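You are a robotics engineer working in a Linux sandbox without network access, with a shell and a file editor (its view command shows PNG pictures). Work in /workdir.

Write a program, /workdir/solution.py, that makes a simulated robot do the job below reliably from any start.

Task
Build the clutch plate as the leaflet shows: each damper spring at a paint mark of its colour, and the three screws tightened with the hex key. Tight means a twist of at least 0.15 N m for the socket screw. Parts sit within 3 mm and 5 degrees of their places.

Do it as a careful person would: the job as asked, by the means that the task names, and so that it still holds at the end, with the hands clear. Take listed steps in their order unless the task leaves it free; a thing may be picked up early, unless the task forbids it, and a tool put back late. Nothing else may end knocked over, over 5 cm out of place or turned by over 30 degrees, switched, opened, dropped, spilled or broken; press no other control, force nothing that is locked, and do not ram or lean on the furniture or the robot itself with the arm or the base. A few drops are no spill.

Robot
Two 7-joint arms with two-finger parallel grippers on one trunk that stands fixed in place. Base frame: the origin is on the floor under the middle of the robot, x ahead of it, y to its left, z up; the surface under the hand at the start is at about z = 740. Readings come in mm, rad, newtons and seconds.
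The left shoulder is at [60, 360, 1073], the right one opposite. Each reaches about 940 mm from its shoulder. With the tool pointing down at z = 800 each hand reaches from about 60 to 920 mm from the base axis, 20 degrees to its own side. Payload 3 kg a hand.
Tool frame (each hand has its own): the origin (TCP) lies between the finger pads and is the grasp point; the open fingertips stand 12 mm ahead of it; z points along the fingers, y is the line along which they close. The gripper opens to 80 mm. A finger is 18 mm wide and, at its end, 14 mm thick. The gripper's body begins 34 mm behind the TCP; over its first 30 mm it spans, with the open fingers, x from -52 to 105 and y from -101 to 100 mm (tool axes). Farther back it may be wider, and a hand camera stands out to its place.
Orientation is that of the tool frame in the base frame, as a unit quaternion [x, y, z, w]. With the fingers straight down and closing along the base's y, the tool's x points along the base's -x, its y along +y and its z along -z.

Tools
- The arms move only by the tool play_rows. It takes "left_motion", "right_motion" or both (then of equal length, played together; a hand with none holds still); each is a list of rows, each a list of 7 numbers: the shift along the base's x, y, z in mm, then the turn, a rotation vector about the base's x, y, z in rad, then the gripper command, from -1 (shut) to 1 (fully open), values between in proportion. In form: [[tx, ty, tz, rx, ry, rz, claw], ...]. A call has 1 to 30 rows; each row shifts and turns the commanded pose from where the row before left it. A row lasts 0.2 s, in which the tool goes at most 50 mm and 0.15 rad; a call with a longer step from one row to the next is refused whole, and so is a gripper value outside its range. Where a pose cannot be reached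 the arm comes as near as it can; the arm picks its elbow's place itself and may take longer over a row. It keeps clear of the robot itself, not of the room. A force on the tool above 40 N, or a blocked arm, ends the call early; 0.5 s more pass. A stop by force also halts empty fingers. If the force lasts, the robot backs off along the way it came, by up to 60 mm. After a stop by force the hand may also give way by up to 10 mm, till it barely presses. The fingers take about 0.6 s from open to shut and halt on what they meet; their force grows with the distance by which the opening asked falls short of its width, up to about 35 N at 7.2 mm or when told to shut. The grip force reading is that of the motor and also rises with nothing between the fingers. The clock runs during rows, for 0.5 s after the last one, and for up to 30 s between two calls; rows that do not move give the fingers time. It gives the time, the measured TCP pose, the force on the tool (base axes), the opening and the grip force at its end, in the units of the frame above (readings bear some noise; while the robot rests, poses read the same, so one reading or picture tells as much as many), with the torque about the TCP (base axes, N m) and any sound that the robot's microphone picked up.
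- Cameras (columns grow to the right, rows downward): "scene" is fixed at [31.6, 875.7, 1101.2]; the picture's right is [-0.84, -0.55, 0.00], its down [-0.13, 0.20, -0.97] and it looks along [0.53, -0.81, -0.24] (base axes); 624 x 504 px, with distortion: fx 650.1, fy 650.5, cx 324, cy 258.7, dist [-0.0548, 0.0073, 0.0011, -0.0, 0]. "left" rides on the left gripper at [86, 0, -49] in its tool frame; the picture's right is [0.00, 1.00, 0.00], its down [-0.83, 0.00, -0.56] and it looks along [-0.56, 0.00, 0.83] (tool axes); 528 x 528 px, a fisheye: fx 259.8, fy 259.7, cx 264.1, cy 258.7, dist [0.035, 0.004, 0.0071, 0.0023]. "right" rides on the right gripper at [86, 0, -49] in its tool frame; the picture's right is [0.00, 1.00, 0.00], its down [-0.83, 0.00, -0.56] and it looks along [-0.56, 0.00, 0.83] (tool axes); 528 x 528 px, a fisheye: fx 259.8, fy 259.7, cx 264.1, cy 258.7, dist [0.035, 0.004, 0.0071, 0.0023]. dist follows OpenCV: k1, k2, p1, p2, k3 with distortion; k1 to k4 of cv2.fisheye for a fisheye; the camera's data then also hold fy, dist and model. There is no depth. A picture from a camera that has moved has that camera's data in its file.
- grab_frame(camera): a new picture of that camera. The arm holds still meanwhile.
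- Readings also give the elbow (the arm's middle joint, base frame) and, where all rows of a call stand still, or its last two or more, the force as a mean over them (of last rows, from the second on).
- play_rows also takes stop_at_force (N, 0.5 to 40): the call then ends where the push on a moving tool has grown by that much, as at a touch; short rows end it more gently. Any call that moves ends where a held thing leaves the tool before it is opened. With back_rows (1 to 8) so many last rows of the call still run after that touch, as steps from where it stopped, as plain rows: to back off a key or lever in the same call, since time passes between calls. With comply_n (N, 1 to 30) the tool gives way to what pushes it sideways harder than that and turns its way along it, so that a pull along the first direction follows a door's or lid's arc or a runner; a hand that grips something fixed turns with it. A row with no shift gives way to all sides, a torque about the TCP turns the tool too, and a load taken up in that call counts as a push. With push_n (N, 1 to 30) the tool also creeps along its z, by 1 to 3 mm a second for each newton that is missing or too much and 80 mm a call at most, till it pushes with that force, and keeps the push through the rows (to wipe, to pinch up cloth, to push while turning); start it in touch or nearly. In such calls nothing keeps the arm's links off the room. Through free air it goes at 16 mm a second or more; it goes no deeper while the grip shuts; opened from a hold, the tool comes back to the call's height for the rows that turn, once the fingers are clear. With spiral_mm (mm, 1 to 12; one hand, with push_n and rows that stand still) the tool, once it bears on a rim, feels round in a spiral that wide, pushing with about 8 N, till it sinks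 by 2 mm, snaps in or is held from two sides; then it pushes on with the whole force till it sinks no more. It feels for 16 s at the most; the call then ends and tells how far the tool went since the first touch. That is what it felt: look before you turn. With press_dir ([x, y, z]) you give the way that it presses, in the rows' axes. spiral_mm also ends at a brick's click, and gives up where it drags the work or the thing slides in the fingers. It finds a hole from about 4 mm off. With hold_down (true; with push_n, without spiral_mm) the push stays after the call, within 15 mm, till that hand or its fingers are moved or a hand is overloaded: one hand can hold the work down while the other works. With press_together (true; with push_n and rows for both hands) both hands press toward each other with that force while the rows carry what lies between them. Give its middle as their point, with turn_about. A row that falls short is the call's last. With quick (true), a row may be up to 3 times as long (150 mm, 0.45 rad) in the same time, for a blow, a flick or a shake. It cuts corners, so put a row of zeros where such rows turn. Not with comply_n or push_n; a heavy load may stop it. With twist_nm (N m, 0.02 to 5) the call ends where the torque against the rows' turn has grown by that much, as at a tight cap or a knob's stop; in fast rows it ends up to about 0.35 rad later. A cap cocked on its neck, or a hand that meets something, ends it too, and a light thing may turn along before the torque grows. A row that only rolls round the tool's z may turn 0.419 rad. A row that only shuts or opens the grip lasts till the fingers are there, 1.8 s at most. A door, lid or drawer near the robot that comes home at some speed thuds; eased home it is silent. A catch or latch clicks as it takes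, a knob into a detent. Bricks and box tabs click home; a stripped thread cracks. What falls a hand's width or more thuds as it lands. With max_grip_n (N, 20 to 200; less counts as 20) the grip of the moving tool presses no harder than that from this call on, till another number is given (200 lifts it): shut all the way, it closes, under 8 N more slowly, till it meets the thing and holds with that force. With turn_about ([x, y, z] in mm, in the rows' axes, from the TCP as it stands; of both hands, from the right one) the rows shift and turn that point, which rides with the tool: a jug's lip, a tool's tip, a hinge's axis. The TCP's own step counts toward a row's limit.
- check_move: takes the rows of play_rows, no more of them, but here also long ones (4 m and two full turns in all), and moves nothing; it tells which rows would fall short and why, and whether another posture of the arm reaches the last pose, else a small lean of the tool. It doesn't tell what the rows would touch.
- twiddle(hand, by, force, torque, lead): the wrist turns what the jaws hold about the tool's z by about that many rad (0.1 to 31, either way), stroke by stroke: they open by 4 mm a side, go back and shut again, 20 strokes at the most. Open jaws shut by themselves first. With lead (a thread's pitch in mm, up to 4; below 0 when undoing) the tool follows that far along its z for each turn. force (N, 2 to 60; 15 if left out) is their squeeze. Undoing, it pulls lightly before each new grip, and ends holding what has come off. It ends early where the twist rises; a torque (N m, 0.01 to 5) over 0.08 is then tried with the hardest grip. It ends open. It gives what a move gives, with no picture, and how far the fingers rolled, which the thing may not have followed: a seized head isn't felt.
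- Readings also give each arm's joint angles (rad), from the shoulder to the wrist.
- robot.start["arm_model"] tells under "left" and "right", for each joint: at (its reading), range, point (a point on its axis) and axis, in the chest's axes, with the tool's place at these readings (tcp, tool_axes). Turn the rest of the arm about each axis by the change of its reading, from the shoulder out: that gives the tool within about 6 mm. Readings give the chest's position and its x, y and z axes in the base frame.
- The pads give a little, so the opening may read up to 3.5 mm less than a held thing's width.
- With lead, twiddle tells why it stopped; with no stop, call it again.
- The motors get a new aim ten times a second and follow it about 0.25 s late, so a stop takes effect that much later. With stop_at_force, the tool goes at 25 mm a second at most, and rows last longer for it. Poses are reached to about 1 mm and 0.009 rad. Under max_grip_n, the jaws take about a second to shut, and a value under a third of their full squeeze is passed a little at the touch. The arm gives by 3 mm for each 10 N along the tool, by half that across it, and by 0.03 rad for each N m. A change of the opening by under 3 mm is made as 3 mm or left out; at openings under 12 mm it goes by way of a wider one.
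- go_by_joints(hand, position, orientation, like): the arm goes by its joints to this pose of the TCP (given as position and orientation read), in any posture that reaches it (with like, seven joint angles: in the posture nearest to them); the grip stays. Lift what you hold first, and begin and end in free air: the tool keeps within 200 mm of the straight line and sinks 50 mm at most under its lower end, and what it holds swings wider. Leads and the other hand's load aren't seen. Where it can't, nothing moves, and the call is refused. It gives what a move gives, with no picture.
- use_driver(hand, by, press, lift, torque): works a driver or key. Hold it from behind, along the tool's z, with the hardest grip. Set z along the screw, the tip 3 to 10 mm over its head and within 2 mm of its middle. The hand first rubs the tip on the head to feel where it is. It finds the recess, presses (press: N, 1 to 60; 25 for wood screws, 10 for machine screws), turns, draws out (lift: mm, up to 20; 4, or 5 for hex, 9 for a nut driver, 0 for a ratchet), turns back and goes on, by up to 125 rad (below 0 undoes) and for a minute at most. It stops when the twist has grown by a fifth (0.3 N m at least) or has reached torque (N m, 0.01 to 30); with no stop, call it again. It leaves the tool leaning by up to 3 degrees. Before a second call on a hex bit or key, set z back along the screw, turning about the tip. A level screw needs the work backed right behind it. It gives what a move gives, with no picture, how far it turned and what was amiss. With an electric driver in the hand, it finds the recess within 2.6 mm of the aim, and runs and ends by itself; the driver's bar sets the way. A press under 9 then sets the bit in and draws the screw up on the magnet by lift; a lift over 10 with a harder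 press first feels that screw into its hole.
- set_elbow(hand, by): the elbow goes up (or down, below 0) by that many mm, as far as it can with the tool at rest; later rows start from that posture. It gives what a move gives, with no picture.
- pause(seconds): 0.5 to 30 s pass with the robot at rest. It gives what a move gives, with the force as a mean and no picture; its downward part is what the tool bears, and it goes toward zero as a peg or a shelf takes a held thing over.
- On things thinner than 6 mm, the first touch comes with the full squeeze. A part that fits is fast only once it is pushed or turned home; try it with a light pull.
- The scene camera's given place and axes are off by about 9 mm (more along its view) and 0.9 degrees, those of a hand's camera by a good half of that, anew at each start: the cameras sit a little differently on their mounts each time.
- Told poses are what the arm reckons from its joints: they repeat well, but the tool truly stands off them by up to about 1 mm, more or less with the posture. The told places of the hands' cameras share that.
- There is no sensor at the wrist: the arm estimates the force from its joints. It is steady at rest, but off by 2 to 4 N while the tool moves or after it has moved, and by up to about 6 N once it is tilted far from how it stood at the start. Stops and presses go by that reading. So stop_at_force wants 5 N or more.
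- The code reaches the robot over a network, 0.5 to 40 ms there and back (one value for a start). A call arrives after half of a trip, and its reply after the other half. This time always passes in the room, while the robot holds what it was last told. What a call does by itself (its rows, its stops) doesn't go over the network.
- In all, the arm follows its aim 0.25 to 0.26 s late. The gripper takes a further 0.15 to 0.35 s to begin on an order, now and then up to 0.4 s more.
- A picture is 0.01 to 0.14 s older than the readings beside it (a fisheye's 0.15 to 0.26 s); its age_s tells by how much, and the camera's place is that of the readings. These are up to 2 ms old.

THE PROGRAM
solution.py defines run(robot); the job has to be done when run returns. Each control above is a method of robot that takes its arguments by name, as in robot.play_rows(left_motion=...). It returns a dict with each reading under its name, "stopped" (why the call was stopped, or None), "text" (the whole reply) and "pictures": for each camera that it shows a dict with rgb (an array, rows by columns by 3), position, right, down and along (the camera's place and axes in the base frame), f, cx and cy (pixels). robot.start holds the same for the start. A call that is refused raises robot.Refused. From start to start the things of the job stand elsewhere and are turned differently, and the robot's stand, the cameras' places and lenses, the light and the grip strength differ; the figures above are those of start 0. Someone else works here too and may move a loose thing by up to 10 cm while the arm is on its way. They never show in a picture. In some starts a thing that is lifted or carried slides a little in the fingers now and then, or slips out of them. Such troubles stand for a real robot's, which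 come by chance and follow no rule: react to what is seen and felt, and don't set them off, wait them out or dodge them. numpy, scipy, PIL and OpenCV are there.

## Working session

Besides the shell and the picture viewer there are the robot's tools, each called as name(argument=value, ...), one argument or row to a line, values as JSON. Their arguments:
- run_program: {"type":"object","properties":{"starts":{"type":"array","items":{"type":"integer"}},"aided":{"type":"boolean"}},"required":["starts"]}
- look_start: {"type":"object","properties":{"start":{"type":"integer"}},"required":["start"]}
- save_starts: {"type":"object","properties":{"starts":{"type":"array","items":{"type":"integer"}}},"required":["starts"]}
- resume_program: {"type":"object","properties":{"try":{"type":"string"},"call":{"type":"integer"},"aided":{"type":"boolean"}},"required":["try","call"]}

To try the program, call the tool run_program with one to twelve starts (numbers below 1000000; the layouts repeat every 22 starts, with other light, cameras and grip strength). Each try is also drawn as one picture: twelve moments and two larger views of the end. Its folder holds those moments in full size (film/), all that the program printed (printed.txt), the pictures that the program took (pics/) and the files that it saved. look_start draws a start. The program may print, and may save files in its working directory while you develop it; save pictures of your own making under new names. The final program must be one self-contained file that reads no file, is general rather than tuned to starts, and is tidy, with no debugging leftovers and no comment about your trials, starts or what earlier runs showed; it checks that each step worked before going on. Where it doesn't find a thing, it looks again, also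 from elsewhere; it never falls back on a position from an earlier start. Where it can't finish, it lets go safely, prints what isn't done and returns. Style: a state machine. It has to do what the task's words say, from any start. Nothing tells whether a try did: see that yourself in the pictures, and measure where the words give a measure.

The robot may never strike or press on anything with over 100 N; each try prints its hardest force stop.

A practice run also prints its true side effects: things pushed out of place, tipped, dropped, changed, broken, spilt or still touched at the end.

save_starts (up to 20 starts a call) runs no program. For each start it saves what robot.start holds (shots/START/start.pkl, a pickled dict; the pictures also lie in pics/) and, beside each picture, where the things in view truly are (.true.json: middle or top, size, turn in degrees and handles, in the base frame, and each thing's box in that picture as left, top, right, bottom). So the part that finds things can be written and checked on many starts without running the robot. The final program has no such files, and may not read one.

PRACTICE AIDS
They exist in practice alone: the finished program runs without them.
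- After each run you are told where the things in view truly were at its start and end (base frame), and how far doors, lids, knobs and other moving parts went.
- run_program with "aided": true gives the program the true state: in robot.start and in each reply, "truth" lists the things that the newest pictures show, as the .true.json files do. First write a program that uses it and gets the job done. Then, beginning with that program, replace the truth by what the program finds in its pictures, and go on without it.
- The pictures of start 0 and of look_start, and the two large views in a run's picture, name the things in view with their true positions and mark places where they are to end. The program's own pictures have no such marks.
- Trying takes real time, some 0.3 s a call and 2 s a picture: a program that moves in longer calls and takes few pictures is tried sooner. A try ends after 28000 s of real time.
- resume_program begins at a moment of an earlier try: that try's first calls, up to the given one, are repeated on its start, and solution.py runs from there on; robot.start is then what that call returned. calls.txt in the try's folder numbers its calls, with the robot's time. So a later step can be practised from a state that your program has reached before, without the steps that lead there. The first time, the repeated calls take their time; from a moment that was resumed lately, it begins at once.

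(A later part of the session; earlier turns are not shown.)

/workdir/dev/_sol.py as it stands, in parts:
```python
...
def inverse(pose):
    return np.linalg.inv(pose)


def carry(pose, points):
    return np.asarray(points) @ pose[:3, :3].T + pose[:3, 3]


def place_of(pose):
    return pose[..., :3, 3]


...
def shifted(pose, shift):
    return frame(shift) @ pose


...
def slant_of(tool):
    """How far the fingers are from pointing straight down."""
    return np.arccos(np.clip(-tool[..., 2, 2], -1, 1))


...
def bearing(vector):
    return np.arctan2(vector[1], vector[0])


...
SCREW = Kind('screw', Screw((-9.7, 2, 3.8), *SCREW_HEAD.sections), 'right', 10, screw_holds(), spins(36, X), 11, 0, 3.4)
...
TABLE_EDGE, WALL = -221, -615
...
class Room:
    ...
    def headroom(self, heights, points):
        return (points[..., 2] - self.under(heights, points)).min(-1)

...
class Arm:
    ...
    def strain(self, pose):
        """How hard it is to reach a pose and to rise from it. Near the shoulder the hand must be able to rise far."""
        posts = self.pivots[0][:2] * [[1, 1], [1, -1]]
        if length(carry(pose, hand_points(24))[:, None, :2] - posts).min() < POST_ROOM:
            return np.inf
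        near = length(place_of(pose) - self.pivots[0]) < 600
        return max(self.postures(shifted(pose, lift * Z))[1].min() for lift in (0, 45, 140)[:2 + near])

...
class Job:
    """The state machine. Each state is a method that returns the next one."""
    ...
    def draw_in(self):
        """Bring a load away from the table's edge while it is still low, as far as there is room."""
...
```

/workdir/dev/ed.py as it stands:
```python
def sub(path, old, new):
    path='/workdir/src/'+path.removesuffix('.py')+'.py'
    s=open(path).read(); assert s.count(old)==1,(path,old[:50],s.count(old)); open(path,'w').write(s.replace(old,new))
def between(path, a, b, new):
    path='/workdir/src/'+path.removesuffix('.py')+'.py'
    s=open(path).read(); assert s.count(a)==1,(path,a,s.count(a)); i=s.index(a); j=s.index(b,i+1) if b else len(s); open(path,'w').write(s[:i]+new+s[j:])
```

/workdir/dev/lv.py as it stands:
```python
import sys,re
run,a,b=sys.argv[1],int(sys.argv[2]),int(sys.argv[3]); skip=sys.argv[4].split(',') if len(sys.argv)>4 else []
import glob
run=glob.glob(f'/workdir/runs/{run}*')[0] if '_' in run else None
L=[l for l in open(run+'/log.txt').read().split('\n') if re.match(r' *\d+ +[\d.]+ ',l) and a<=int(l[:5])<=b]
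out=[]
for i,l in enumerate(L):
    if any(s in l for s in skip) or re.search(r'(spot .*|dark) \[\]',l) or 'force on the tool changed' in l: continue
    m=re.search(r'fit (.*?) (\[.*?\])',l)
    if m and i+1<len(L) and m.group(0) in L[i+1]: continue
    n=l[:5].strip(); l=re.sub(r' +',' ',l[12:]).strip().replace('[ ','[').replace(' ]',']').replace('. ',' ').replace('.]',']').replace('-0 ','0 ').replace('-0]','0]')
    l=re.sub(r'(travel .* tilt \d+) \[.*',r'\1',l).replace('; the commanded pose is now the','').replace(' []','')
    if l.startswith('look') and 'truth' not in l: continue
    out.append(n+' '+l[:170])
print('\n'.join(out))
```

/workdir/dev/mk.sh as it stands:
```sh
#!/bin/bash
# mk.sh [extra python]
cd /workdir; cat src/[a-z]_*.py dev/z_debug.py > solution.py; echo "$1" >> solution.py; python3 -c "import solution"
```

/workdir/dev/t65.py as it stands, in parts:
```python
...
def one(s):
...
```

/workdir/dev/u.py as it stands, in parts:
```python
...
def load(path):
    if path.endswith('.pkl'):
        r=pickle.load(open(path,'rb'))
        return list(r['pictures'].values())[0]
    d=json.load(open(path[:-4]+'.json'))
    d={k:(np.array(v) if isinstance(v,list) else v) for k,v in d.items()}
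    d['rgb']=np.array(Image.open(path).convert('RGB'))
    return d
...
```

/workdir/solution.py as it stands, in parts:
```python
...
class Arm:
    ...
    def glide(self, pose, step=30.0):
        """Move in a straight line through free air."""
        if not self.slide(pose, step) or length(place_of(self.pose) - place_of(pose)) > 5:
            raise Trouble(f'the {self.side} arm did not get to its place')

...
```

```bash
cd /workdir/dev && cat > t75.py <<'EOF'
import t65,sys
from t65 import *
def di(self):
    arm, heights, points = self.arm, self.room.heights(6, self.room.loose), self.arm.points()
    gap = carry(inverse(self.room.disc), place_of(arm.goal))[0] - TABLE_EDGE
    way = [shifted(arm.goal, (x, 0, 10)) for x in np.arange(0, 125 - gap, 12)] if gap < 70 else []
    if way and arm.load.kind is SCREW: print(arm.side,place_of(arm.goal),np.degrees([bearing(-arm.goal[:3,0]),slant_of(arm.goal)]),[(round(self.room.headroom(heights, carry(pose, points))),round(arm.strain(pose),1)) for pose in way])
Job.draw_in=di
for s in (1,13,3,9,4): print(s); one(s)
EOF
OMP_NUM_THREADS=1 python t75.py | sed 's/np.float64//g'
```

```text
1
left [ 255.16 -313.8   785.92] [180.   0.] [(42, (0.1)), (-39, (0.1)), (-39, (0.1)), (-39, (0.1)), (-39, (0.1)), (-39, (0.2)), (-39, (0.2)), (-39, (0.2)), (17, (0.2))]
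13
left [ 255.78 -322.69  785.77] [180.   0.] [(30, (0.1)), (-40, (0.1)), (-40, (0.1)), (-40, (0.2)), (-40, (0.2)), (-40, (0.2)), (-40, (0.2)), (-40, (0.2))]
left [ 259.94 -244.75  786.7 ] [-0.  0.] [(31, (0.1)), (31, (0.1)), (20, (0.1)), (19, (0.1)), (20, (0.1)), (20, (0.1)), (31, (0.1)), (18, (0.1))]
3
left [ 308.55 -195.19  787.89] [0.   8.59] [(31, (0.2)), (-7, (0.2)), (-35, (0.2)), (-38, (0.2)), (-39, (0.2)), (-41, (0.2)), (-41, (0.2)), (-41, (0.2))]
left [ 308.5 -134.   786.3] [0. 0.] [(26, (0.1)), (-39, (0.1)), (-39, (0.1)), (-39, (0.1)), (-39, (0.1)), (-39, (0.1)), (-39, (0.1)), (-12, (0.1))]
9
right [ 301.89 -283.71  788.26] [20.   25.78] [(42, (0.8)), (31, (0.6)), (28, (0.5)), (19, (0.7)), (19, (1.7)), (19, (0.4)), (19, (0.3)), (24, (0.3)), (17, (0.3))]
left [ 303.52 -334.78  785.74] [0. 0.] [(42, (0.2)), (-13, (0.2)), (-40, (0.2)), (-40, (0.2)), (-40, (0.2)), (-40, (0.2)), (-40, (0.2)), (-40, (0.3)), (15, (0.3))]
4
left [ 325.41 -204.2   798.  ] [-38.79  22.25] [(2, (0.7)), (-2, (0.7)), (-6, (0.7)), (-56, (0.6)), (-57, (0.6)), (-42, (0.6)), (-45, (0.6))]
```

```bash
cd /workdir/dev && python - <<'EOF'
from ed import *
between('h_job','    def draw_in(self):','    def close_on','''    def draw_in(self):
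        """Bring a load away from the table's edge while it is still low, round what stands in the way."""
        arm, heights, points = self.arm, self.room.heights(6, self.room.loose), self.arm.points()
        gap = carry(inverse(self.room.disc), place_of(arm.goal))[0] - TABLE_EDGE
        for aside in (0, 40, -40, 80, -80) if gap < 70 else ():
            corners = [shifted(arm.goal, (x, y, 10)) for x, y in ((0, 0), (0, aside), (110 - gap, aside))]
            way = np.vstack([np.linspace(*corners[:2], 8), np.linspace(*corners[1:], 10)])
            if all(self.room.headroom(heights, carry(pose, points)) > 6 and arm.strain(pose) < np.inf for pose in way):
                for corner in corners:
                    arm.glide(corner, 20)
                return

''')
EOF
time OMP_NUM_THREADS=1 timeout 570 python t65.py 1 3 13 9 7 10 8 16 4 12 | sed 's/ f[^c]*c/ c/'; ./mk.sh; grep -c . ../solution.py
```

```text
1 [447. -80.] c1J(92) s7(56)(r4.4) s11(55)(r4.4) s*23+81J(80)> s12J(93)> s1J(37)(r4.5) low14 t25
3 [497.  70.] c0(75) s1(49)(r4.4) s*29+78(41)> s12J(133)> s1(29)(r4.4) s*29+78J(92)> s13J(112)> s1(29)(r4.4) low14 t28
13 [447. -80.] c1J(92) s11(66)(r4.4) s*23+81J(74)> s12J(93)> s1J(77)(r4.4) s*27+76(40)> s13J(113)> s1J(37)(r4.5) low14 t28
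9 [497. -80.] c1(77) s4(55)(r4.5) s29+84(41)> s12J(133)> s1(44)(r4.5) s*21+83J(70)> s12J(93)> s1(29)(r4.4) low14 t31
7 [497.  70.] c0(86) s1(50)(r4.4) s26+76(42)> s13J(133)> s1(29)(r4.4) s*26J(135)> s*12J(133)> s1(29)(r4.4) low14 t37
10 [497. -80.] c1J(152) s5(65)(r4.5) s28+77(54)> s12J(93)> s1(45)(r4.5) s34+73(51)> s13J(133)> s1(29)(r4.4) low14 t31
8 [497.  20.] c1(74) s2(53)(r4.5) s4(56)(r4.5) s30+76(42)> s13J(133)> s1(29)(r4.5) low14 t22
16 [547.  20.] c0(80) s1(44)(r4.5) s14+88J(89)> s1(29)(r4.5) s*15+79J(81)> s1(29)(r4.5) low14 t24
4 [497.  70.] c0(75) s1(49)(r4.4) s14J(124)> s1(29)(r4.4) s*20J(158)> s1(29)(r4.4) low14 t22
12 [497.  70.] c0(75) s1(49)(r4.4) s1(55)(r4.4) s*32J(134)> s29(47)> s13J(133)> s1(29)(r4.4) low14 t27
1493
real	2m21.446s
user	4m28.422s
sys	0m4.762s
```

run_program(
  starts=[179,189,180,181,183,186,188,191,193,194,195,197],
  aided=true,
)

```text
start 179: the program ran to its end; ended at 962 s after 719 calls; force stops 0; side effects: none; picture: runs/025_start179/film.png
truly, at the start (base frame, mm): splined hub middle [604.0, 408.0, 768.0], turned -142.0 degrees; damper cover middle [557.0, -188.0, 759.0], turned -90.0 degrees; friction washer middle [423.0, -120.0, 761.0], turned -90.0 degrees; friction washer middle [423.0, -270.0, 761.0], turned -90.0 degrees; blue preload ring middle [423.0, -195.0, 761.0], turned -90.0 degrees; red damper spring middle [412.0, 440.0, 762.0], turned -12.0 degrees; yellow damper spring middle [311.0, 511.0, 750.0], turned 34.0 degrees; red damper spring middle [433.0, 337.0, 762.0], turned -90.0 degrees; yellow damper spring middle [371.0, 337.0, 762.0], turned -90.0 degrees; red damper spring middle [433.0, 269.0, 762.0], turned -90.0 degrees; yellow damper spring middle [371.0,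 269.0, 762.0], turned -90.0 degrees; socket screw middle [355.0, -110.0, 763.0], turned -90.0 degrees; socket screw middle [311.0, -134.0, 750.0], turned 176.0 degrees; socket screw middle [317.0, -195.0, 747.0], turned -84.0 degrees; long hex key middle [353.0, -280.0, 810.0], turned -90.0 degrees; lined clutch disc middle [497.0, 70.0, 788.0], turned -90.0 degrees
truly, at the end (base frame, mm): splined hub middle [497.0, 70.0, 797.0], turned 150.0 degrees; damper cover middle [555.0, -121.0, 775.0], turned -90.0 degrees; friction washer middle [497.0, 71.0, 788.0], turned -34.0 degrees; blue preload ring middle [496.0, 71.0, 791.0], turned 170.0 degrees; red damper spring middle [542.0, 97.0, 784.0], turned 121.0 degrees; yellow damper spring middle [542.0, 44.0, 784.0], turned 60.0 degrees; red damper spring middle [452.0, 96.0, 784.0], turned 60.0 degrees; yellow damper spring middle [452.0, 44.0, 784.0], turned -60.0 degrees; red damper spring middle [497.0, 18.0, 784.0], turned -180.0 degrees; yellow damper spring middle [497.0, 122.0, 784.0], turned 1.0 degrees; socket screw middle [355.0, -110.0, 763.0], turned -90.0 degrees; socket screw middle [311.0, -134.0, 750.0], turned 176.0 degrees; socket screw middle [317.0, -195.0, 747.0], turned -84.0 degrees
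Not in place: cover, screw, screw, screw, hex key. Screws put in but not tightened: 0
t=962 real=2635 ['198:the left arm was stopped on its way', '326:the right arm was stopped on its way', '435:the right arm was stopped on its way', '483:the cover does not sit rightly', '505:the cover does not sit rightly', '528:the jaws did not close rightly on the cover']

start 189: the program ran to its end; ended at 1439 s after 1031 calls; force stops 0; side effects: none; picture: runs/025_start189/film.png
truly, at the start (base frame, mm): splined hub middle [507.0, 182.0, 768.0], turned -90.0 degrees; damper cover middle [507.0, -338.0, 759.0], turned -90.0 degrees; friction washer middle [373.0, -270.0, 761.0], turned -90.0 degrees; friction washer middle [373.0, -420.0, 761.0], turned -90.0 degrees; blue preload ring middle [373.0, -345.0, 761.0], turned -90.0 degrees; red damper spring middle [497.0, 297.0, 762.0], turned -162.0 degrees; yellow damper spring middle [335.0, 299.0, 762.0], turned -153.0 degrees; red damper spring middle [393.0, 231.0, 762.0], turned -16.0 degrees; yellow damper spring middle [321.0, 187.0, 762.0], turned -90.0 degrees; red damper spring middle [383.0, 119.0, 762.0], turned -90.0 degrees; yellow damper spring middle [321.0, 119.0, 762.0], turned -90.0 degrees; socket screw middle [266.0, -245.0, 747.0], turned 81.0 degrees; socket screw middle [264.0, -322.0, 746.0], turned -173.0 degrees; socket screw middle [305.0, -356.0, 763.0], turned -90.0 degrees; long hex key middle [303.0, -430.0, 810.0], turned -90.0 degrees; clutch plate leaflet middle [751.0, 3.0, 873.0], turned -83.0 degrees
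truly, at the end (base frame, mm): splined hub middle [447.0, -80.0, 797.0], turned 150.0 degrees; damper cover middle [448.0, -81.0, 799.0], turned 30.0 degrees; red damper spring middle [447.0, -132.0, 784.0], turned 180.0 degrees; yellow damper spring middle [447.0, -29.0, 784.0], turned 180.0 degrees; red damper spring middle [403.0, -54.0, 784.0], turned 60.0 degrees; yellow damper spring middle [402.0, -106.0, 784.0], turned 120.0 degrees; red damper spring middle [493.0, -54.0, 784.0], turned -60.0 degrees; yellow damper spring middle [492.0, -106.0, 784.0], turned -120.0 degrees; socket screw middle [377.0, -80.0, 793.0], turned 121.0 degrees; socket screw middle [482.0, -141.0, 793.0], turned 21.0 degrees; socket screw middle [482.0, -19.0, 793.0], turned -141.0 degrees
t=1439 real=4716 ['390:the jaws did not close rightly on the screw']

start 180: the program ran to its end; ended at 1385 s after 967 calls; force stops 0; side effects: none; picture: runs/025_start180/film.png
truly, at the start (base frame, mm): splined hub middle [561.0, 420.0, 768.0], turned 177.0 degrees; damper cover middle [557.0, -188.0, 759.0], turned -90.0 degrees; friction washer middle [423.0, -120.0, 761.0], turned -90.0 degrees; friction washer middle [423.0, -270.0, 761.0], turned -90.0 degrees; blue preload ring middle [423.0, -195.0, 761.0], turned -90.0 degrees; red damper spring middle [476.0, 428.0, 762.0], turned -85.0 degrees; yellow damper spring middle [387.0, 453.0, 762.0], turned -62.0 degrees; red damper spring middle [433.0, 337.0, 762.0], turned -90.0 degrees; yellow damper spring middle [399.0, 391.0, 762.0], turned -48.0 degrees; red damper spring middle [525.0, 247.0, 762.0], turned -44.0 degrees; yellow damper spring middle [371.0, 269.0, 762.0], turned -90.0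 degrees; socket screw middle [355.0, -110.0, 763.0], turned -90.0 degrees; socket screw middle [372.0, -149.0, 758.0], turned 21.0 degrees; socket screw middle [336.0, -210.0, 758.0], turned 145.0 degrees; clutch plate leaflet middle [788.0, 106.0, 873.0], turned -85.0 degrees; lined clutch disc middle [497.0, 70.0, 788.0], turned -90.0 degrees
truly, at the end (base frame, mm): splined hub middle [497.0, 70.0, 797.0], turned 150.0 degrees; damper cover middle [497.0, 70.0, 799.0], turned -90.0 degrees; red damper spring middle [543.0, 96.0, 784.0], turned -60.0 degrees; yellow damper spring middle [453.0, 44.0, 784.0], turned -60.0 degrees; red damper spring middle [452.0, 96.0, 784.0], turned -120.0 degrees; yellow damper spring middle [542.0, 44.0, 784.0], turned -120.0 degrees; red damper spring middle [497.0, 18.0, 784.0], turned -180.0 degrees; yellow damper spring middle [497.0, 121.0, 784.0], turned 180.0 degrees; socket screw middle [532.0, 9.0, 793.0], turned 82.0 degrees; socket screw middle [532.0, 131.0, 793.0], turned -117.0 degrees; socket screw middle [427.0, 70.0, 793.0], turned -152.0 degrees
t=1385 real=4290 ['158:the red spring is not where it was seen']

start 181: the program ran to its end; ended at 1245 s after 885 calls; force stops 0; side effects: none; picture: runs/025_start181/film.png
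truly, at the start (base frame, mm): splined hub middle [607.0, 332.0, 768.0], turned -90.0 degrees; damper cover middle [663.0, -269.0, 759.0], turned 47.0 degrees; friction washer middle [473.0, -120.0, 761.0], turned -90.0 degrees; friction washer middle [473.0, -270.0, 761.0], turned -90.0 degrees; blue preload ring middle [473.0, -195.0, 761.0], turned -90.0 degrees; red damper spring middle [541.0, 445.0, 762.0], turned -149.0 degrees; yellow damper spring middle [463.0, 514.0, 750.0], turned -10.0 degrees; red damper spring middle [483.0, 337.0, 762.0], turned -90.0 degrees; yellow damper spring middle [439.0, 369.0, 762.0], turned 8.0 degrees; red damper spring middle [483.0, 269.0, 762.0], turned -90.0 degrees; yellow damper spring middle [421.0, 269.0, 762.0], turned -90.0 degrees; socket screw middle [365.0, -47.0, 749.0], turned -180.0 degrees; socket screw middle [361.0, -137.0, 746.0], turned 157.0 degrees; socket screw middle [424.0, -210.0, 758.0], turned -9.0 degrees; long hex key middle [403.0, -280.0, 810.0], turned -90.0 degrees; lined clutch disc middle [547.0, 70.0, 788.0], turned -90.0 degrees
truly, at the end (base frame, mm): splined hub middle [547.0, 70.0, 797.0], turned 150.0 degrees; damper cover middle [547.0, 70.0, 799.0], turned -90.0 degrees; friction washer middle [547.0, 71.0, 788.0], turned 161.0 degrees; red damper spring middle [592.0, 96.0, 784.0], turned -60.0 degrees; yellow damper spring middle [592.0, 44.0, 784.0], turned 60.0 degrees; red damper spring middle [502.0, 96.0, 784.0], turned 60.0 degrees; yellow damper spring middle [502.0, 44.0, 784.0], turned -59.0 degrees; red damper spring middle [547.0, 18.0, 784.0], turned -180.0 degrees; yellow damper spring middle [547.0, 122.0, 784.0], turned 180.0 degrees; socket screw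 middle [582.0, 130.0, 793.0], turned -169.0 degrees; socket screw middle [582.0, 9.0, 793.0], turned -175.0 degrees; socket screw middle [477.0, 70.0, 793.0], turned 105.0 degrees
t=1246 real=4150 []

start 183: the program ran to its end; ended at 1247 s after 920 calls; force stops 0; side effects: none; picture: runs/025_start183/film.png
truly, at the start (base frame, mm): splined hub middle [609.0, 405.0, 768.0], turned -93.0 degrees; damper cover middle [610.0, -269.0, 759.0], turned 94.0 degrees; friction washer middle [423.0, -120.0, 761.0], turned -90.0 degrees; friction washer middle [423.0, -270.0, 761.0], turned -90.0 degrees; blue preload ring middle [423.0, -195.0, 761.0], turned -90.0 degrees; red damper spring middle [460.0, 437.0, 762.0], turned -126.0 degrees; yellow damper spring middle [339.0, 389.0, 762.0], turned -31.0 degrees; red damper spring middle [500.0, 288.0, 762.0], turned -54.0 degrees; yellow damper spring middle [326.0, 316.0, 762.0], turned 159.0 degrees; red damper spring middle [433.0, 269.0, 762.0], turned -90.0 degrees; yellow damper spring middle [371.0, 269.0, 762.0], turned -90.0 degrees; socket screw middle [318.0, -88.0, 750.0], turned 166.0 degrees; socket screw middle [355.0, -158.0, 763.0], turned -90.0 degrees; socket screw middle [300.0, -251.0, 746.0], turned 59.0 degrees; long hex key middle [353.0, -280.0, 810.0], turned -90.0 degrees; lined clutch disc middle [497.0, 70.0, 788.0], turned -90.0 degrees
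truly, at the end (base frame, mm): splined hub middle [497.0, 70.0, 797.0], turned 150.0 degrees; damper cover middle [497.0, 70.0, 799.0], turned 150.0 degrees; red damper spring middle [542.0, 96.0, 784.0], turned -60.0 degrees; yellow damper spring middle [497.0, 123.0, 784.0], turned 180.0 degrees; red damper spring middle [497.0, 18.0, 784.0], turned 0.0 degrees; yellow damper spring middle [452.0, 44.0, 784.0], turned -60.0 degrees; red damper spring middle [452.0, 96.0, 784.0], turned -121.0 degrees; yellow damper spring middle [542.0, 44.0, 784.0], turned -120.0 degrees; socket screw middle [532.0, 131.0, 793.0], turned 61.0 degrees; socket screw middle [532.0, 9.0, 793.0], turned 4.0 degrees; socket screw middle [427.0, 70.0, 793.0], turned -116.0 degrees
t=1247 real=4121 ['219:the yellow spring is not where it was seen']

start 186: the program ran to its end; ended at 1418 s after 1033 calls; force stops 0; side effects: none; picture: runs/025_start186/film.png
truly, at the start (base frame, mm): splined hub middle [557.0, 182.0, 768.0], turned -90.0 degrees; damper cover middle [610.0, -410.0, 759.0], turned -77.0 degrees; friction washer middle [423.0, -270.0, 761.0], turned -90.0 degrees; friction washer middle [423.0, -420.0, 761.0], turned -90.0 degrees; blue preload ring middle [423.0, -345.0, 761.0], turned -90.0 degrees; red damper spring middle [514.0, 292.0, 762.0], turned 72.0 degrees; yellow damper spring middle [405.0, 319.0, 762.0], turned 164.0 degrees; red damper spring middle [427.0, 214.0, 762.0], turned 159.0 degrees; yellow damper spring middle [371.0, 187.0, 762.0], turned -90.0 degrees; red damper spring middle [433.0, 119.0, 762.0], turned -90.0 degrees; yellow damper spring middle [371.0, 119.0, 762.0], turned -90.0 degrees; socket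 screw middle [314.0, -208.0, 750.0], turned 135.0 degrees; socket screw middle [316.0, -267.0, 746.0], turned -177.0 degrees; socket screw middle [355.0, -356.0, 763.0], turned -90.0 degrees; long hex key middle [353.0, -430.0, 810.0], turned -90.0 degrees; lined clutch disc middle [497.0, -80.0, 788.0], turned -90.0 degrees
truly, at the end (base frame, mm): splined hub middle [497.0, -80.0, 797.0], turned 150.0 degrees; damper cover middle [497.0, -80.0, 799.0], turned 30.0 degrees; blue preload ring middle [497.0, -80.0, 791.0], turned -180.0 degrees; red damper spring middle [452.0, -54.0, 784.0], turned 60.0 degrees; yellow damper spring middle [498.0, -28.0, 784.0], turned 180.0 degrees; red damper spring middle [497.0, -132.0, 784.0], turned 0.0 degrees; yellow damper spring middle [542.0, -106.0, 784.0], turned 60.0 degrees; red damper spring middle [543.0, -54.0, 784.0], turned -60.0 degrees; yellow damper spring middle [452.0, -106.0, 784.0], turned 120.0 degrees; socket screw middle [427.0, -80.0, 793.0], turned -124.0 degrees; socket screw middle [532.0, -141.0, 793.0], turned -65.0 degrees; socket screw middle [532.0, -19.0, 793.0], turned -156.0 degrees
t=1418 real=4747 ['136:the left arm did not get to its place']

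start 188: the program ran to its end; ended at 1188 s after 861 calls; force stops 0; side effects: none; picture: runs/025_start188/film.png
truly, at the start (base frame, mm): splined hub middle [557.0, 332.0, 768.0], turned -90.0 degrees; damper cover middle [557.0, -188.0, 759.0], turned -90.0 degrees; friction washer middle [423.0, -120.0, 761.0], turned -90.0 degrees; friction washer middle [423.0, -270.0, 761.0], turned -90.0 degrees; blue preload ring middle [423.0, -195.0, 761.0], turned -90.0 degrees; red damper spring middle [583.0, 542.0, 750.0], turned 144.0 degrees; yellow damper spring middle [375.0, 443.0, 762.0], turned -90.0 degrees; red damper spring middle [410.0, 369.0, 762.0], turned 6.0 degrees; yellow damper spring middle [371.0, 337.0, 762.0], turned -90.0 degrees; red damper spring middle [433.0, 269.0, 762.0], turned -90.0 degrees; yellow damper spring middle [371.0, 269.0, 762.0], turned -90.0 degrees; socket screw middle [355.0, -110.0, 763.0], turned -90.0 degrees; socket screw middle [355.0, -158.0, 763.0], turned -90.0 degrees; socket screw middle [312.0, -213.0, 750.0], turned -169.0 degrees; clutch plate leaflet middle [804.0, 53.0, 873.0], turned -98.0 degrees; lined clutch disc middle [497.0, 70.0, 788.0], turned -90.0 degrees
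truly, at the end (base frame, mm): splined hub middle [497.0, 70.0, 797.0], turned -90.0 degrees; damper cover middle [497.0, 70.0, 799.0], turned -90.0 degrees; red damper spring middle [498.0, 18.0, 784.0], turned 0.0 degrees; yellow damper spring middle [542.0, 44.0, 784.0], turned -120.0 degrees; red damper spring middle [452.0, 96.0, 784.0], turned -120.0 degrees; yellow damper spring middle [451.0, 44.0, 784.0], turned -60.0 degrees; red damper spring middle [542.0, 96.0, 784.0], turned 120.0 degrees; yellow damper spring middle [497.0, 122.0, 784.0], turned 180.0 degrees; socket screw middle [532.0, 9.0, 793.0], turned 58.0 degrees; socket screw middle [532.0, 130.0, 793.0], turned -164.0 degrees; socket screw middle [427.0, 70.0, 793.0], turned 62.0 degrees
t=1188 real=3953 []

start 191: the program ran to its end; ended at 1189 s after 857 calls; force stops 0; side effects: none; picture: runs/025_start191/film.png
truly, at the start (base frame, mm): splined hub middle [557.0, 282.0, 768.0], turned -90.0 degrees; damper cover middle [557.0, -238.0, 759.0], turned -90.0 degrees; friction washer middle [423.0, -170.0, 761.0], turned -90.0 degrees; friction washer middle [423.0, -320.0, 761.0], turned -90.0 degrees; blue preload ring middle [423.0, -245.0, 761.0], turned -90.0 degrees; red damper spring middle [537.0, 405.0, 762.0], turned -38.0 degrees; yellow damper spring middle [366.0, 409.0, 762.0], turned 81.0 degrees; red damper spring middle [433.0, 287.0, 762.0], turned -90.0 degrees; yellow damper spring middle [407.0, 352.0, 762.0], turned -62.0 degrees; red damper spring middle [433.0, 219.0, 762.0], turned -90.0 degrees; yellow damper spring middle [371.0, 219.0, 762.0], turned -90.0 degrees; socket screw middle [310.0, -143.0, 750.0], turned 140.0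 degrees; socket screw middle [355.0, -208.0, 763.0], turned -90.0 degrees; socket screw middle [355.0, -256.0, 763.0], turned -90.0 degrees; lined clutch disc middle [497.0, 20.0, 788.0], turned -90.0 degrees; clutch job board middle [485.0, 20.0, 761.0], turned -90.0 degrees
truly, at the end (base frame, mm): splined hub middle [497.0, 20.0, 797.0], turned 150.0 degrees; damper cover middle [497.0, 20.0, 799.0], turned -90.0 degrees; friction washer middle [497.0, 20.0, 788.0], turned -60.0 degrees; blue preload ring middle [497.0, 20.0, 791.0], turned -33.0 degrees; red damper spring middle [498.0, -32.0, 784.0], turned 0.0 degrees; yellow damper spring middle [497.0, 72.0, 784.0], turned 0.0 degrees; red damper spring middle [452.0, 46.0, 784.0], turned -120.0 degrees; yellow damper spring middle [542.0, -5.0, 784.0], turned -120.0 degrees; red damper spring middle [543.0, 46.0, 784.0], turned -60.0 degrees; yellow damper spring middle [453.0, -6.0, 784.0], turned -60.0 degrees; socket screw middle [427.0, 20.0, 793.0], turned -25.0 degrees; socket screw middle [532.0, 81.0, 793.0], turned -160.0 degrees; socket screw middle [532.0, -41.0, 793.0], turned -129.0 degrees
t=1189 real=4039 ['162:the left arm did not get to its place']

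start 193: the program ran to its end; ended at 1195 s after 863 calls; force stops 0; side effects: none; picture: runs/025_start193/film.png
truly, at the start (base frame, mm): splined hub middle [631.0, 396.0, 768.0], turned -154.0 degrees; damper cover middle [616.0, -212.0, 759.0], turned -88.0 degrees; friction washer middle [473.0, -120.0, 761.0], turned -90.0 degrees; friction washer middle [473.0, -270.0, 761.0], turned -90.0 degrees; blue preload ring middle [473.0, -195.0, 761.0], turned -90.0 degrees; red damper spring middle [494.0, 437.0, 762.0], turned 158.0 degrees; yellow damper spring middle [421.0, 405.0, 762.0], turned -90.0 degrees; red damper spring middle [483.0, 337.0, 762.0], turned -90.0 degrees; yellow damper spring middle [421.0, 337.0, 762.0], turned -90.0 degrees; red damper spring middle [601.0, 246.0, 762.0], turned 134.0 degrees; yellow damper spring middle [421.0, 269.0, 762.0], turned -90.0 degrees; socket screw middle [364.0, -122.0, 746.0], turned -127.0 degrees; socket screw middle [405.0, -158.0, 763.0], turned -90.0 degrees; socket screw middle [405.0, -206.0, 763.0], turned -90.0 degrees; long hex key middle [403.0, -280.0, 810.0], turned -90.0 degrees; lined clutch disc middle [547.0, 70.0, 788.0], turned -90.0 degrees
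truly, at the end (base frame, mm): splined hub middle [547.0, 70.0, 797.0], turned 30.0 degrees; damper cover middle [547.0, 70.0, 799.0], turned -90.0 degrees; friction washer middle [547.0, 70.0, 788.0], turned 160.0 degrees; red damper spring middle [592.0, 96.0, 784.0], turned -60.0 degrees; yellow damper spring middle [503.0, 44.0, 784.0], turned 120.0 degrees; red damper spring middle [547.0, 18.0, 784.0], turned -180.0 degrees; yellow damper spring middle [547.0, 121.0, 784.0], turned 180.0 degrees; red damper spring middle [502.0, 95.0, 784.0], turned -120.0 degrees; yellow damper spring middle [592.0, 44.0, 784.0], turned -120.0 degrees; socket screw middle [582.0, 131.0, 793.0], turned 39.0 degrees; socket screw middle [582.0, 9.0, 793.0], turned 80.0 degrees; socket screw middle [477.0, 70.0, 793.0], turned -142.0 degrees
t=1195 real=4105 ['103:the red spring is not where it was seen']

start 194: the program ran to its end; ended at 1279 s after 937 calls; force stops 0; side effects: none; picture: runs/025_start194/film.png
truly, at the start (base frame, mm): splined hub middle [708.0, 329.0, 768.0], turned -173.0 degrees; damper cover middle [678.0, -333.0, 759.0], turned -132.0 degrees; friction washer middle [523.0, -170.0, 761.0], turned -90.0 degrees; friction washer middle [523.0, -320.0, 761.0], turned -90.0 degrees; blue preload ring middle [523.0, -245.0, 761.0], turned -90.0 degrees; red damper spring middle [538.0, 419.0, 762.0], turned 37.0 degrees; yellow damper spring middle [459.0, 469.0, 750.0], turned -179.0 degrees; red damper spring middle [542.0, 311.0, 762.0], turned 4.0 degrees; yellow damper spring middle [426.0, 308.0, 762.0], turned 170.0 degrees; red damper spring middle [533.0, 219.0, 762.0], turned -90.0 degrees; yellow damper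 spring middle [471.0, 219.0, 762.0], turned -90.0 degrees; socket screw middle [429.0, -151.0, 758.0], turned -7.0 degrees; socket screw middle [455.0, -208.0, 763.0], turned -90.0 degrees; socket screw middle [455.0, -256.0, 763.0], turned -90.0 degrees; long hex key middle [453.0, -330.0, 810.0], turned -90.0 degrees; lined clutch disc middle [597.0, 20.0, 788.0], turned -90.0 degrees
truly, at the end (base frame, mm): splined hub middle [598.0, 20.0, 797.0], turned 150.0 degrees; damper cover middle [597.0, 20.0, 799.0], turned 150.0 degrees; friction washer middle [598.0, 21.0, 788.0], turned 151.0 degrees; blue preload ring middle [598.0, 21.0, 791.0], turned 69.0 degrees; red damper spring middle [552.0, 47.0, 784.0], turned -120.0 degrees; yellow damper spring middle [598.0, 72.0, 784.0], turned 0.0 degrees; red damper spring middle [642.0, 46.0, 784.0], turned -60.0 degrees; yellow damper spring middle [552.0, -6.0, 784.0], turned 119.0 degrees; red damper spring middle [598.0, -32.0, 784.0], turned 0.0 degrees; yellow damper spring middle [643.0, -6.0, 784.0], turned -120.0 degrees; socket screw middle [632.0, 81.0, 793.0], turned -117.0 degrees; socket screw middle [632.0, -41.0, 793.0], turned 169.0 degrees; socket screw middle [527.0, 20.0, 793.0], turned -131.0 degrees
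t=1279 real=4270 ['164:the left arm did not get to its place', '212:the yellow spring is not where it was seen', '236:the left arm was stopped on its way', '261:the left arm was stopped on its way']

start 195: the program ran to its end; ended at 1242 s after 887 calls; force stops 0; side effects: none; picture: runs/025_start195/film.png
truly, at the start (base frame, mm): splined hub middle [643.0, 363.0, 768.0], turned 130.0 degrees; damper cover middle [622.0, -327.0, 759.0], turned -172.0 degrees; friction washer middle [473.0, -170.0, 761.0], turned -90.0 degrees; friction washer middle [473.0, -320.0, 761.0], turned -90.0 degrees; blue preload ring middle [473.0, -245.0, 761.0], turned -90.0 degrees; red damper spring middle [469.0, 433.0, 757.0], turned 86.0 degrees; yellow damper spring middle [377.0, 435.0, 750.0], turned 27.0 degrees; red damper spring middle [493.0, 321.0, 762.0], turned -172.0 degrees; yellow damper spring middle [378.0, 324.0, 762.0], turned 95.0 degrees; red damper spring middle [483.0, 219.0, 762.0], turned -90.0 degrees; yellow damper spring middle [385.0, 261.0, 762.0], turned 89.0 degrees; socket screw middle [405.0, -160.0, 763.0], turned -90.0 degrees; socket screw middle [367.0, -207.0, 750.0], turned 161.0 degrees; socket screw middle [405.0, -256.0, 763.0], turned -90.0 degrees; lined clutch disc middle [547.0, 20.0, 788.0], turned -90.0 degrees; long hex key middle [403.0, -330.0, 810.0], turned -90.0 degrees
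truly, at the end (base frame, mm): splined hub middle [548.0, 20.0, 797.0], turned 30.0 degrees; damper cover middle [548.0, 20.0, 799.0], turned 150.0 degrees; blue preload ring middle [548.0, 20.0, 791.0], turned 39.0 degrees; red damper spring middle [503.0, 46.0, 784.0], turned 60.0 degrees; yellow damper spring middle [548.0, 72.0, 784.0], turned 0.0 degrees; red damper spring middle [548.0, -32.0, 784.0], turned -179.0 degrees; yellow damper spring middle [502.0, -6.0, 784.0], turned -60.0 degrees; red damper spring middle [592.0, 46.0, 784.0], turned 120.0 degrees; yellow damper spring middle [592.0, -6.0, 784.0], turned 60.0 degrees; socket screw middle [583.0, -41.0, 793.0], turned -83.0 degrees; socket screw middle [582.0, 81.0, 793.0], turned -117.0 degrees; socket screw middle [477.0, 20.0, 793.0], turned -142.0 degrees
t=1242 real=4041 ['307:the right arm was stopped on its way']

start 197: the program ran to its end; ended at 1358 s after 988 calls; force stops 0; side effects: none; picture: runs/025_start197/film.png
truly, at the start (base frame, mm): splined hub middle [631.0, 325.0, 768.0], turned 154.0 degrees; damper cover middle [617.0, -344.0, 759.0], turned 92.0 degrees; friction washer middle [473.0, -220.0, 761.0], turned -90.0 degrees; friction washer middle [473.0, -370.0, 761.0], turned -90.0 degrees; blue preload ring middle [473.0, -295.0, 761.0], turned -90.0 degrees; red damper spring middle [470.0, 266.0, 762.0], turned 4.0 degrees; yellow damper spring middle [363.0, 289.0, 757.0], turned 179.0 degrees; red damper spring middle [483.0, 237.0, 762.0], turned -89.0 degrees; yellow damper spring middle [394.0, 219.0, 762.0], turned 142.0 degrees; red damper spring middle [596.0, 158.0, 762.0], turned -73.0 degrees; yellow damper spring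 middle [421.0, 169.0, 762.0], turned -90.0 degrees; socket screw middle [358.0, -211.0, 750.0], turned -159.0 degrees; socket screw middle [405.0, -258.0, 763.0], turned -90.0 degrees; socket screw middle [405.0, -306.0, 763.0], turned -90.0 degrees; long hex key middle [403.0, -380.0, 810.0], turned -90.0 degrees; lined clutch disc middle [547.0, -30.0, 788.0], turned -90.0 degrees
truly, at the end (base frame, mm): splined hub middle [547.0, -30.0, 797.0], turned 30.0 degrees; damper cover middle [547.0, -29.0, 799.0], turned 30.0 degrees; red damper spring middle [547.0, -82.0, 784.0], turned -1.0 degrees; yellow damper spring middle [547.0, 22.0, 784.0], turned 180.0 degrees; red damper spring middle [502.0, -4.0, 784.0], turned 60.0 degrees; yellow damper spring middle [502.0, -56.0, 784.0], turned -60.0 degrees; red damper spring middle [592.0, -4.0, 784.0], turned -60.0 degrees; yellow damper spring middle [593.0, -56.0, 784.0], turned 60.0 degrees
t=1358 real=4285 ['189:the yellow spring cannot be grasped there', '207:the left arm did not get to its place', '284:the yellow spring cannot be grasped there', '462:the right arm was stopped on its way', '641:the right arm was stopped on its way']
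```

```bash
cd /workdir/dev; python lv.py 025_start179 420 600 "spot,dark,grip" | cut -c1-200; tail -5 ../runs/025_start197/log.txt | cut -c1-250
```

```text
421 fit preload ring [421] q=0.47 [498.2 69.5 793.1] d [0.9 -0.6 0.8] deg [0 0 0.3]
421 STATE next_step cover 5
421 STATE find cover 5
422 travel right [613.1 -187.3 857.8] yaw 0 tilt 0
424 fit cover [424] q=0.51 [557.2 -188.1 754.8] d [-0.5 0.1 0] deg [0 0 -0.1]
424 aim cover [557.2 -188.1 754.8] axis [-0.1 0] cost 0.5 hold 0 0 slant 0 truth [([557.0, -188.0, 759.0], 0)]
424 STATE pick cover 5
426 travel right [557.2 -188.1 800.3] yaw 0 tilt 0
428 fit cover [424, 428] q=0.52 [557.2 -188 754.8] d [0 0 0] deg [0 0 0]
428 fit cover [428] q=0.57 [557.2 -188 755.2] d [0 0 0.4] deg [0 0 0]
428 aim cover [557.2 -188 754.8] axis [-0.1 0] cost 0.5 hold 0 0 slant 0 truth [([557.0, -188.0, 759.0], 0)]
430 feel [557.2 -188 768.3] off [-0.3 0.2 -0.2] F [0.4, 1.0, 2.2] w 66.5
434 look right [556.9 -187.6 798.1] w 51.7 truth-load [0 -0.4 4.1] y-90.0 t0
434 STATE place cover 5
435 ! play_rows stopped in row 6 (right hand): the held thing left the tool
435 TROUBLE the right arm was stopped on its way
435 STATE recover cover 5
437 STATE find cover 5
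438 travel right [569.8 -52.5 1005.3] yaw 0 tilt 0
441 travel right [605.4 -150.9 857.8] yaw -33 tilt 0
443 MISSED the cover is not where it was seen
444 travel right [452.4 -168.9 1005.3] yaw 0 tilt 0
447 travel right [400 -360 1370] yaw 0 tilt 0
449 travel left [607.7 -156.2 857.6] yaw -33 tilt 0
451 MISSED the cover is not where it was seen
453 travel left [400 470 1250] yaw 0 tilt 0
454 travel right [582.2 -269.1 1005.3] yaw 0 tilt 0
457 travel right [402.1 -308.8 993.3] yaw 0 tilt 0
460 travel right [502.8 71.1 1033.3] yaw 0 tilt 0
463 travel right [543.1 98.6 899.5] yaw 30 tilt 0
466 travel right [560.7 28 849.5] yaw 30 tilt 0
471 travel right [490.7 149.3 849.5] yaw 30 tilt 0
473 fit cover [465, 468, 473] q=0.27 [497.3 70.4 792.7] d [0.2 0 0] deg [0 0 0]
473 fit cover [473] q=0.32 [497 70.3 793] d [-0.3 -0.1 0.3] deg [0 0 0]
473 STATE check cover 5
477 travel right [497.3 70 818.8] yaw 30 tilt 0
478 feel [497.3 70 800.8] off [0.1 0.5 2.8] F [-1.4, -1.6, 7.1] w 58.1
479 pat -3.2
481 travel right [548.3 100.6 877.8] yaw 30 tilt 0
483 fit shape [483] q=0.36 [497.2 70.5 793.1] d [-0.1 0.4 -1.7] deg [0 0 0.2]
483 TROUBLE the cover does not sit rightly
483 STATE recover cover 5
485 STATE find cover 5
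486 travel right [543.1 98.6 899.5] yaw 30 tilt 0
489 travel right [560.7 28 849.5] yaw 30 tilt 0
494 travel right [490.7 149.3 849.5] yaw 30 tilt 0
496 fit cover [488, 491, 496] q=0.30 [497.3 70.4 792.6] d [0.1 -0.1 0] deg [0 0 0]
496 fit cover [496] q=0.35 [497.3 70.3 792.7] d [-0.1 -0.1 0.1] deg [0 0 0]
496 STATE check cover 5
499 travel right [497.3 70 818.8] yaw 30 tilt 0
500 feel [497.3 70 800.8] off [0 -0.1 2.9] F [-1.7, -2.3, 6.9] w 58.1
501 pat -3.1
503 travel right [548.3 100.6 877.8] yaw 30 tilt 0
505 fit shape [505] q=0.36 [497.5 70.6 792.4] d [0.2 0.5 -2.4] deg [0 0 0]
505 TROUBLE the cover does not sit rightly
505 STATE recover cover 5
507 STATE find cover 5
508 travel right [543.1 98.6 899.5] yaw 30 tilt 0
511 travel right [560.7 28 849.5] yaw 30 tilt 0
516 travel right [490.7 149.3 849.5] yaw 30 tilt 0
518 fit cover [510, 513, 518] q=0.29 [497.3 70.3 792.9] d [0 0 0] deg [0 0 0]
518 fit cover [518] q=0.33 [497.1 70.4 793.4] d [-0.2 0 0.5] deg [0 0 0]
518 aim cover [497.3 70.3 792.9] axis [0 0] cost 0.4 hold 1 0 slant 0 truth
518 STATE pick cover 5
522 travel right [497.3 70.3 838.4] yaw 30 tilt 0
524 fit cover [510, 513, 518, 524] q=0.28 [497.3 70.3 793] d [0.1 -0.1 0] deg [0 0 0]
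524 fit cover [524] q=0.27 [497.4 70.3 792.8] d [0.1 0 -0.1] deg [0 0 0]
524 aim cover [497.3 70.3 793] axis [0 0] cost 0.4 hold 1 0 slant 0 truth
526 feel [497.3 70.3 806.5] off [-0.1 0.1 -0.3] F [-0.7, -1.5, 0.2] w 66.1
528 TROUBLE the jaws did not close rightly on the cover
528 STATE recover cover 5
530 STATE find cover 5
532 travel right [400 -360 1370] yaw 0 tilt 0
533 travel left [552.9 63.9 899.3] yaw 0 tilt 0
536 travel left [532.9 -4.1 849.3] yaw 0 tilt 0
541 travel left [532.9 135.9 849.3] yaw 0 tilt 0
543 fit cover [535, 538, 543] q=0.26 [497.3 70.6 793] d [0.1 0 0] deg [0 0 0]
543 fit cover [543] q=0.31 [497.3 70.8 793.1] d [0 0.2 0.1] deg [0 0 0]
543 aim cover [497.3 70.6 793] axis [-0.1 0] cost 0.5 hold 0 0 slant 0 truth
543 STATE pick cover 5
547 travel left [497.3 70.6 838.5] yaw 0 tilt 0
549 fit cover [535, 538, 543, 549] q=0.25 [497.4 70.5 793] d [0 -0.1 0] deg [0 0 0]
549 fit cover [549] q=0.26 [497.5 70.4 792.8] d [0.1 0 -0.2] deg [0 0 0]
549 aim cover [497.4 70.5 793] axis [0 0] cost 0.5 hold 0 0 slant 0 truth
551 feel [497.4 70.5 806.5] off [-0.1 -0.2 0.1] F [-1.0, -0.1, 2.2] w 66.1
553 TROUBLE the jaws did not close rightly on the cover
553 STATE recover cover 5
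555 STATE find cover 5
557 travel left [542.1 38.1 899.3] yaw -30 tilt 0
560 travel left [489.8 -12.5 849.3] yaw -30 tilt 0
565 travel left [559.8 108.7 849.3] yaw -30 tilt 0
567 fit cover [559, 562, 567] q=0.26 [497.5 70.5 792.8] d [0 0 0] deg [0 0 0]
567 fit cover [567] q=0.28 [497.5 70.5 792.8] d [0 0.1 0] deg [0 0 0]
567 aim cover [497.5 70.5 792.8] axis [-0.1 0] cost 0.5 hold 3 0 slant 0 truth
567 STATE pick cover 5
570 travel left [497.5 70.5 838.3] yaw -30 tilt 0
572 fit cover [559, 562, 567, 572] q=0.27 [497.4 70.4 792.9] d [-0.1 0 0] deg [0 0 0]
572 fit cover [572] q=0.30 [497.3 70.3 792.9] d [-0.1 -0.2 0] deg [0 0 0]
572 aim cover [497.4 70.4 792.9] axis [-0.1 0] cost 0.5 hold 3 0 slant 0 truth
574 feel [497.4 70.4 806.4] off [0.3 -0.2 0.5] F [-1.2, 0.7, 1.6] w 66.1
576 TROUBLE the jaws did not close rightly on the cover
576 STATE recover cover 5
578 STATE find cover 5
580 travel left [518.9 19.3 899.3] yaw -60 tilt 0
583 travel left [450.3 1.6 849.3] yaw -60 tilt 0
588 travel left [571.5 71.6 849.3] yaw -60 tilt 0
590 fit cover [582, 585, 590] q=0.25 [497.5 70.5 793] d [0.1 0 0] deg [0 0 0]
590 fit cover [590] q=0.30 [497.5 70.6 792.9] d [0.1 0 -0.2] deg [0 0 0]
590 aim cover [497.5 70.5 793] axis [0.1 0] cost 0.5 hold 2 0 slant 0 truth
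590 STATE pick cover 5
593 travel left [497.5 70.5 838.5] yaw -60 tilt 0
595 fit cover [582, 585, 590, 595] q=0.25 [497.6 70.5 793] d [0 0 0] deg [0 0 0]
595 fit cover [595] q=0.30 [497.6 70.4 792.9] d [0.1 -0.1 -0.1] deg [0 0 0]
595 aim cover [497.6 70.5 793] axis [0.1 0] cost 0.5 hold 2 0 slant 0 truth
597 feel [497.6 70.5 806.5] off [0 -0.4 0.6] F [-1.2, -0.8, 1.9] w 66.5
599 TROUBLE the jaws did not close rightly on the cover
599 STATE recover cover 5
 987 1355.7   look right [ 429.2 -423.2  944.9] w 20.8 
 987 1355.7    fit hex key [987] q=0.74 [ 401.1 -375.9  859.9] d [-2.5  4.3 -0.4] deg [0.  0.  0.2]
 987 1355.7 STATE next_step  0
 988 1358.1   travel right [ 400. -360. 1370.] yaw 0 tilt 0 [ 0.  -0.5 -0.   1.8 -0.   1.9  0. ]
 988 1358.1 END
```

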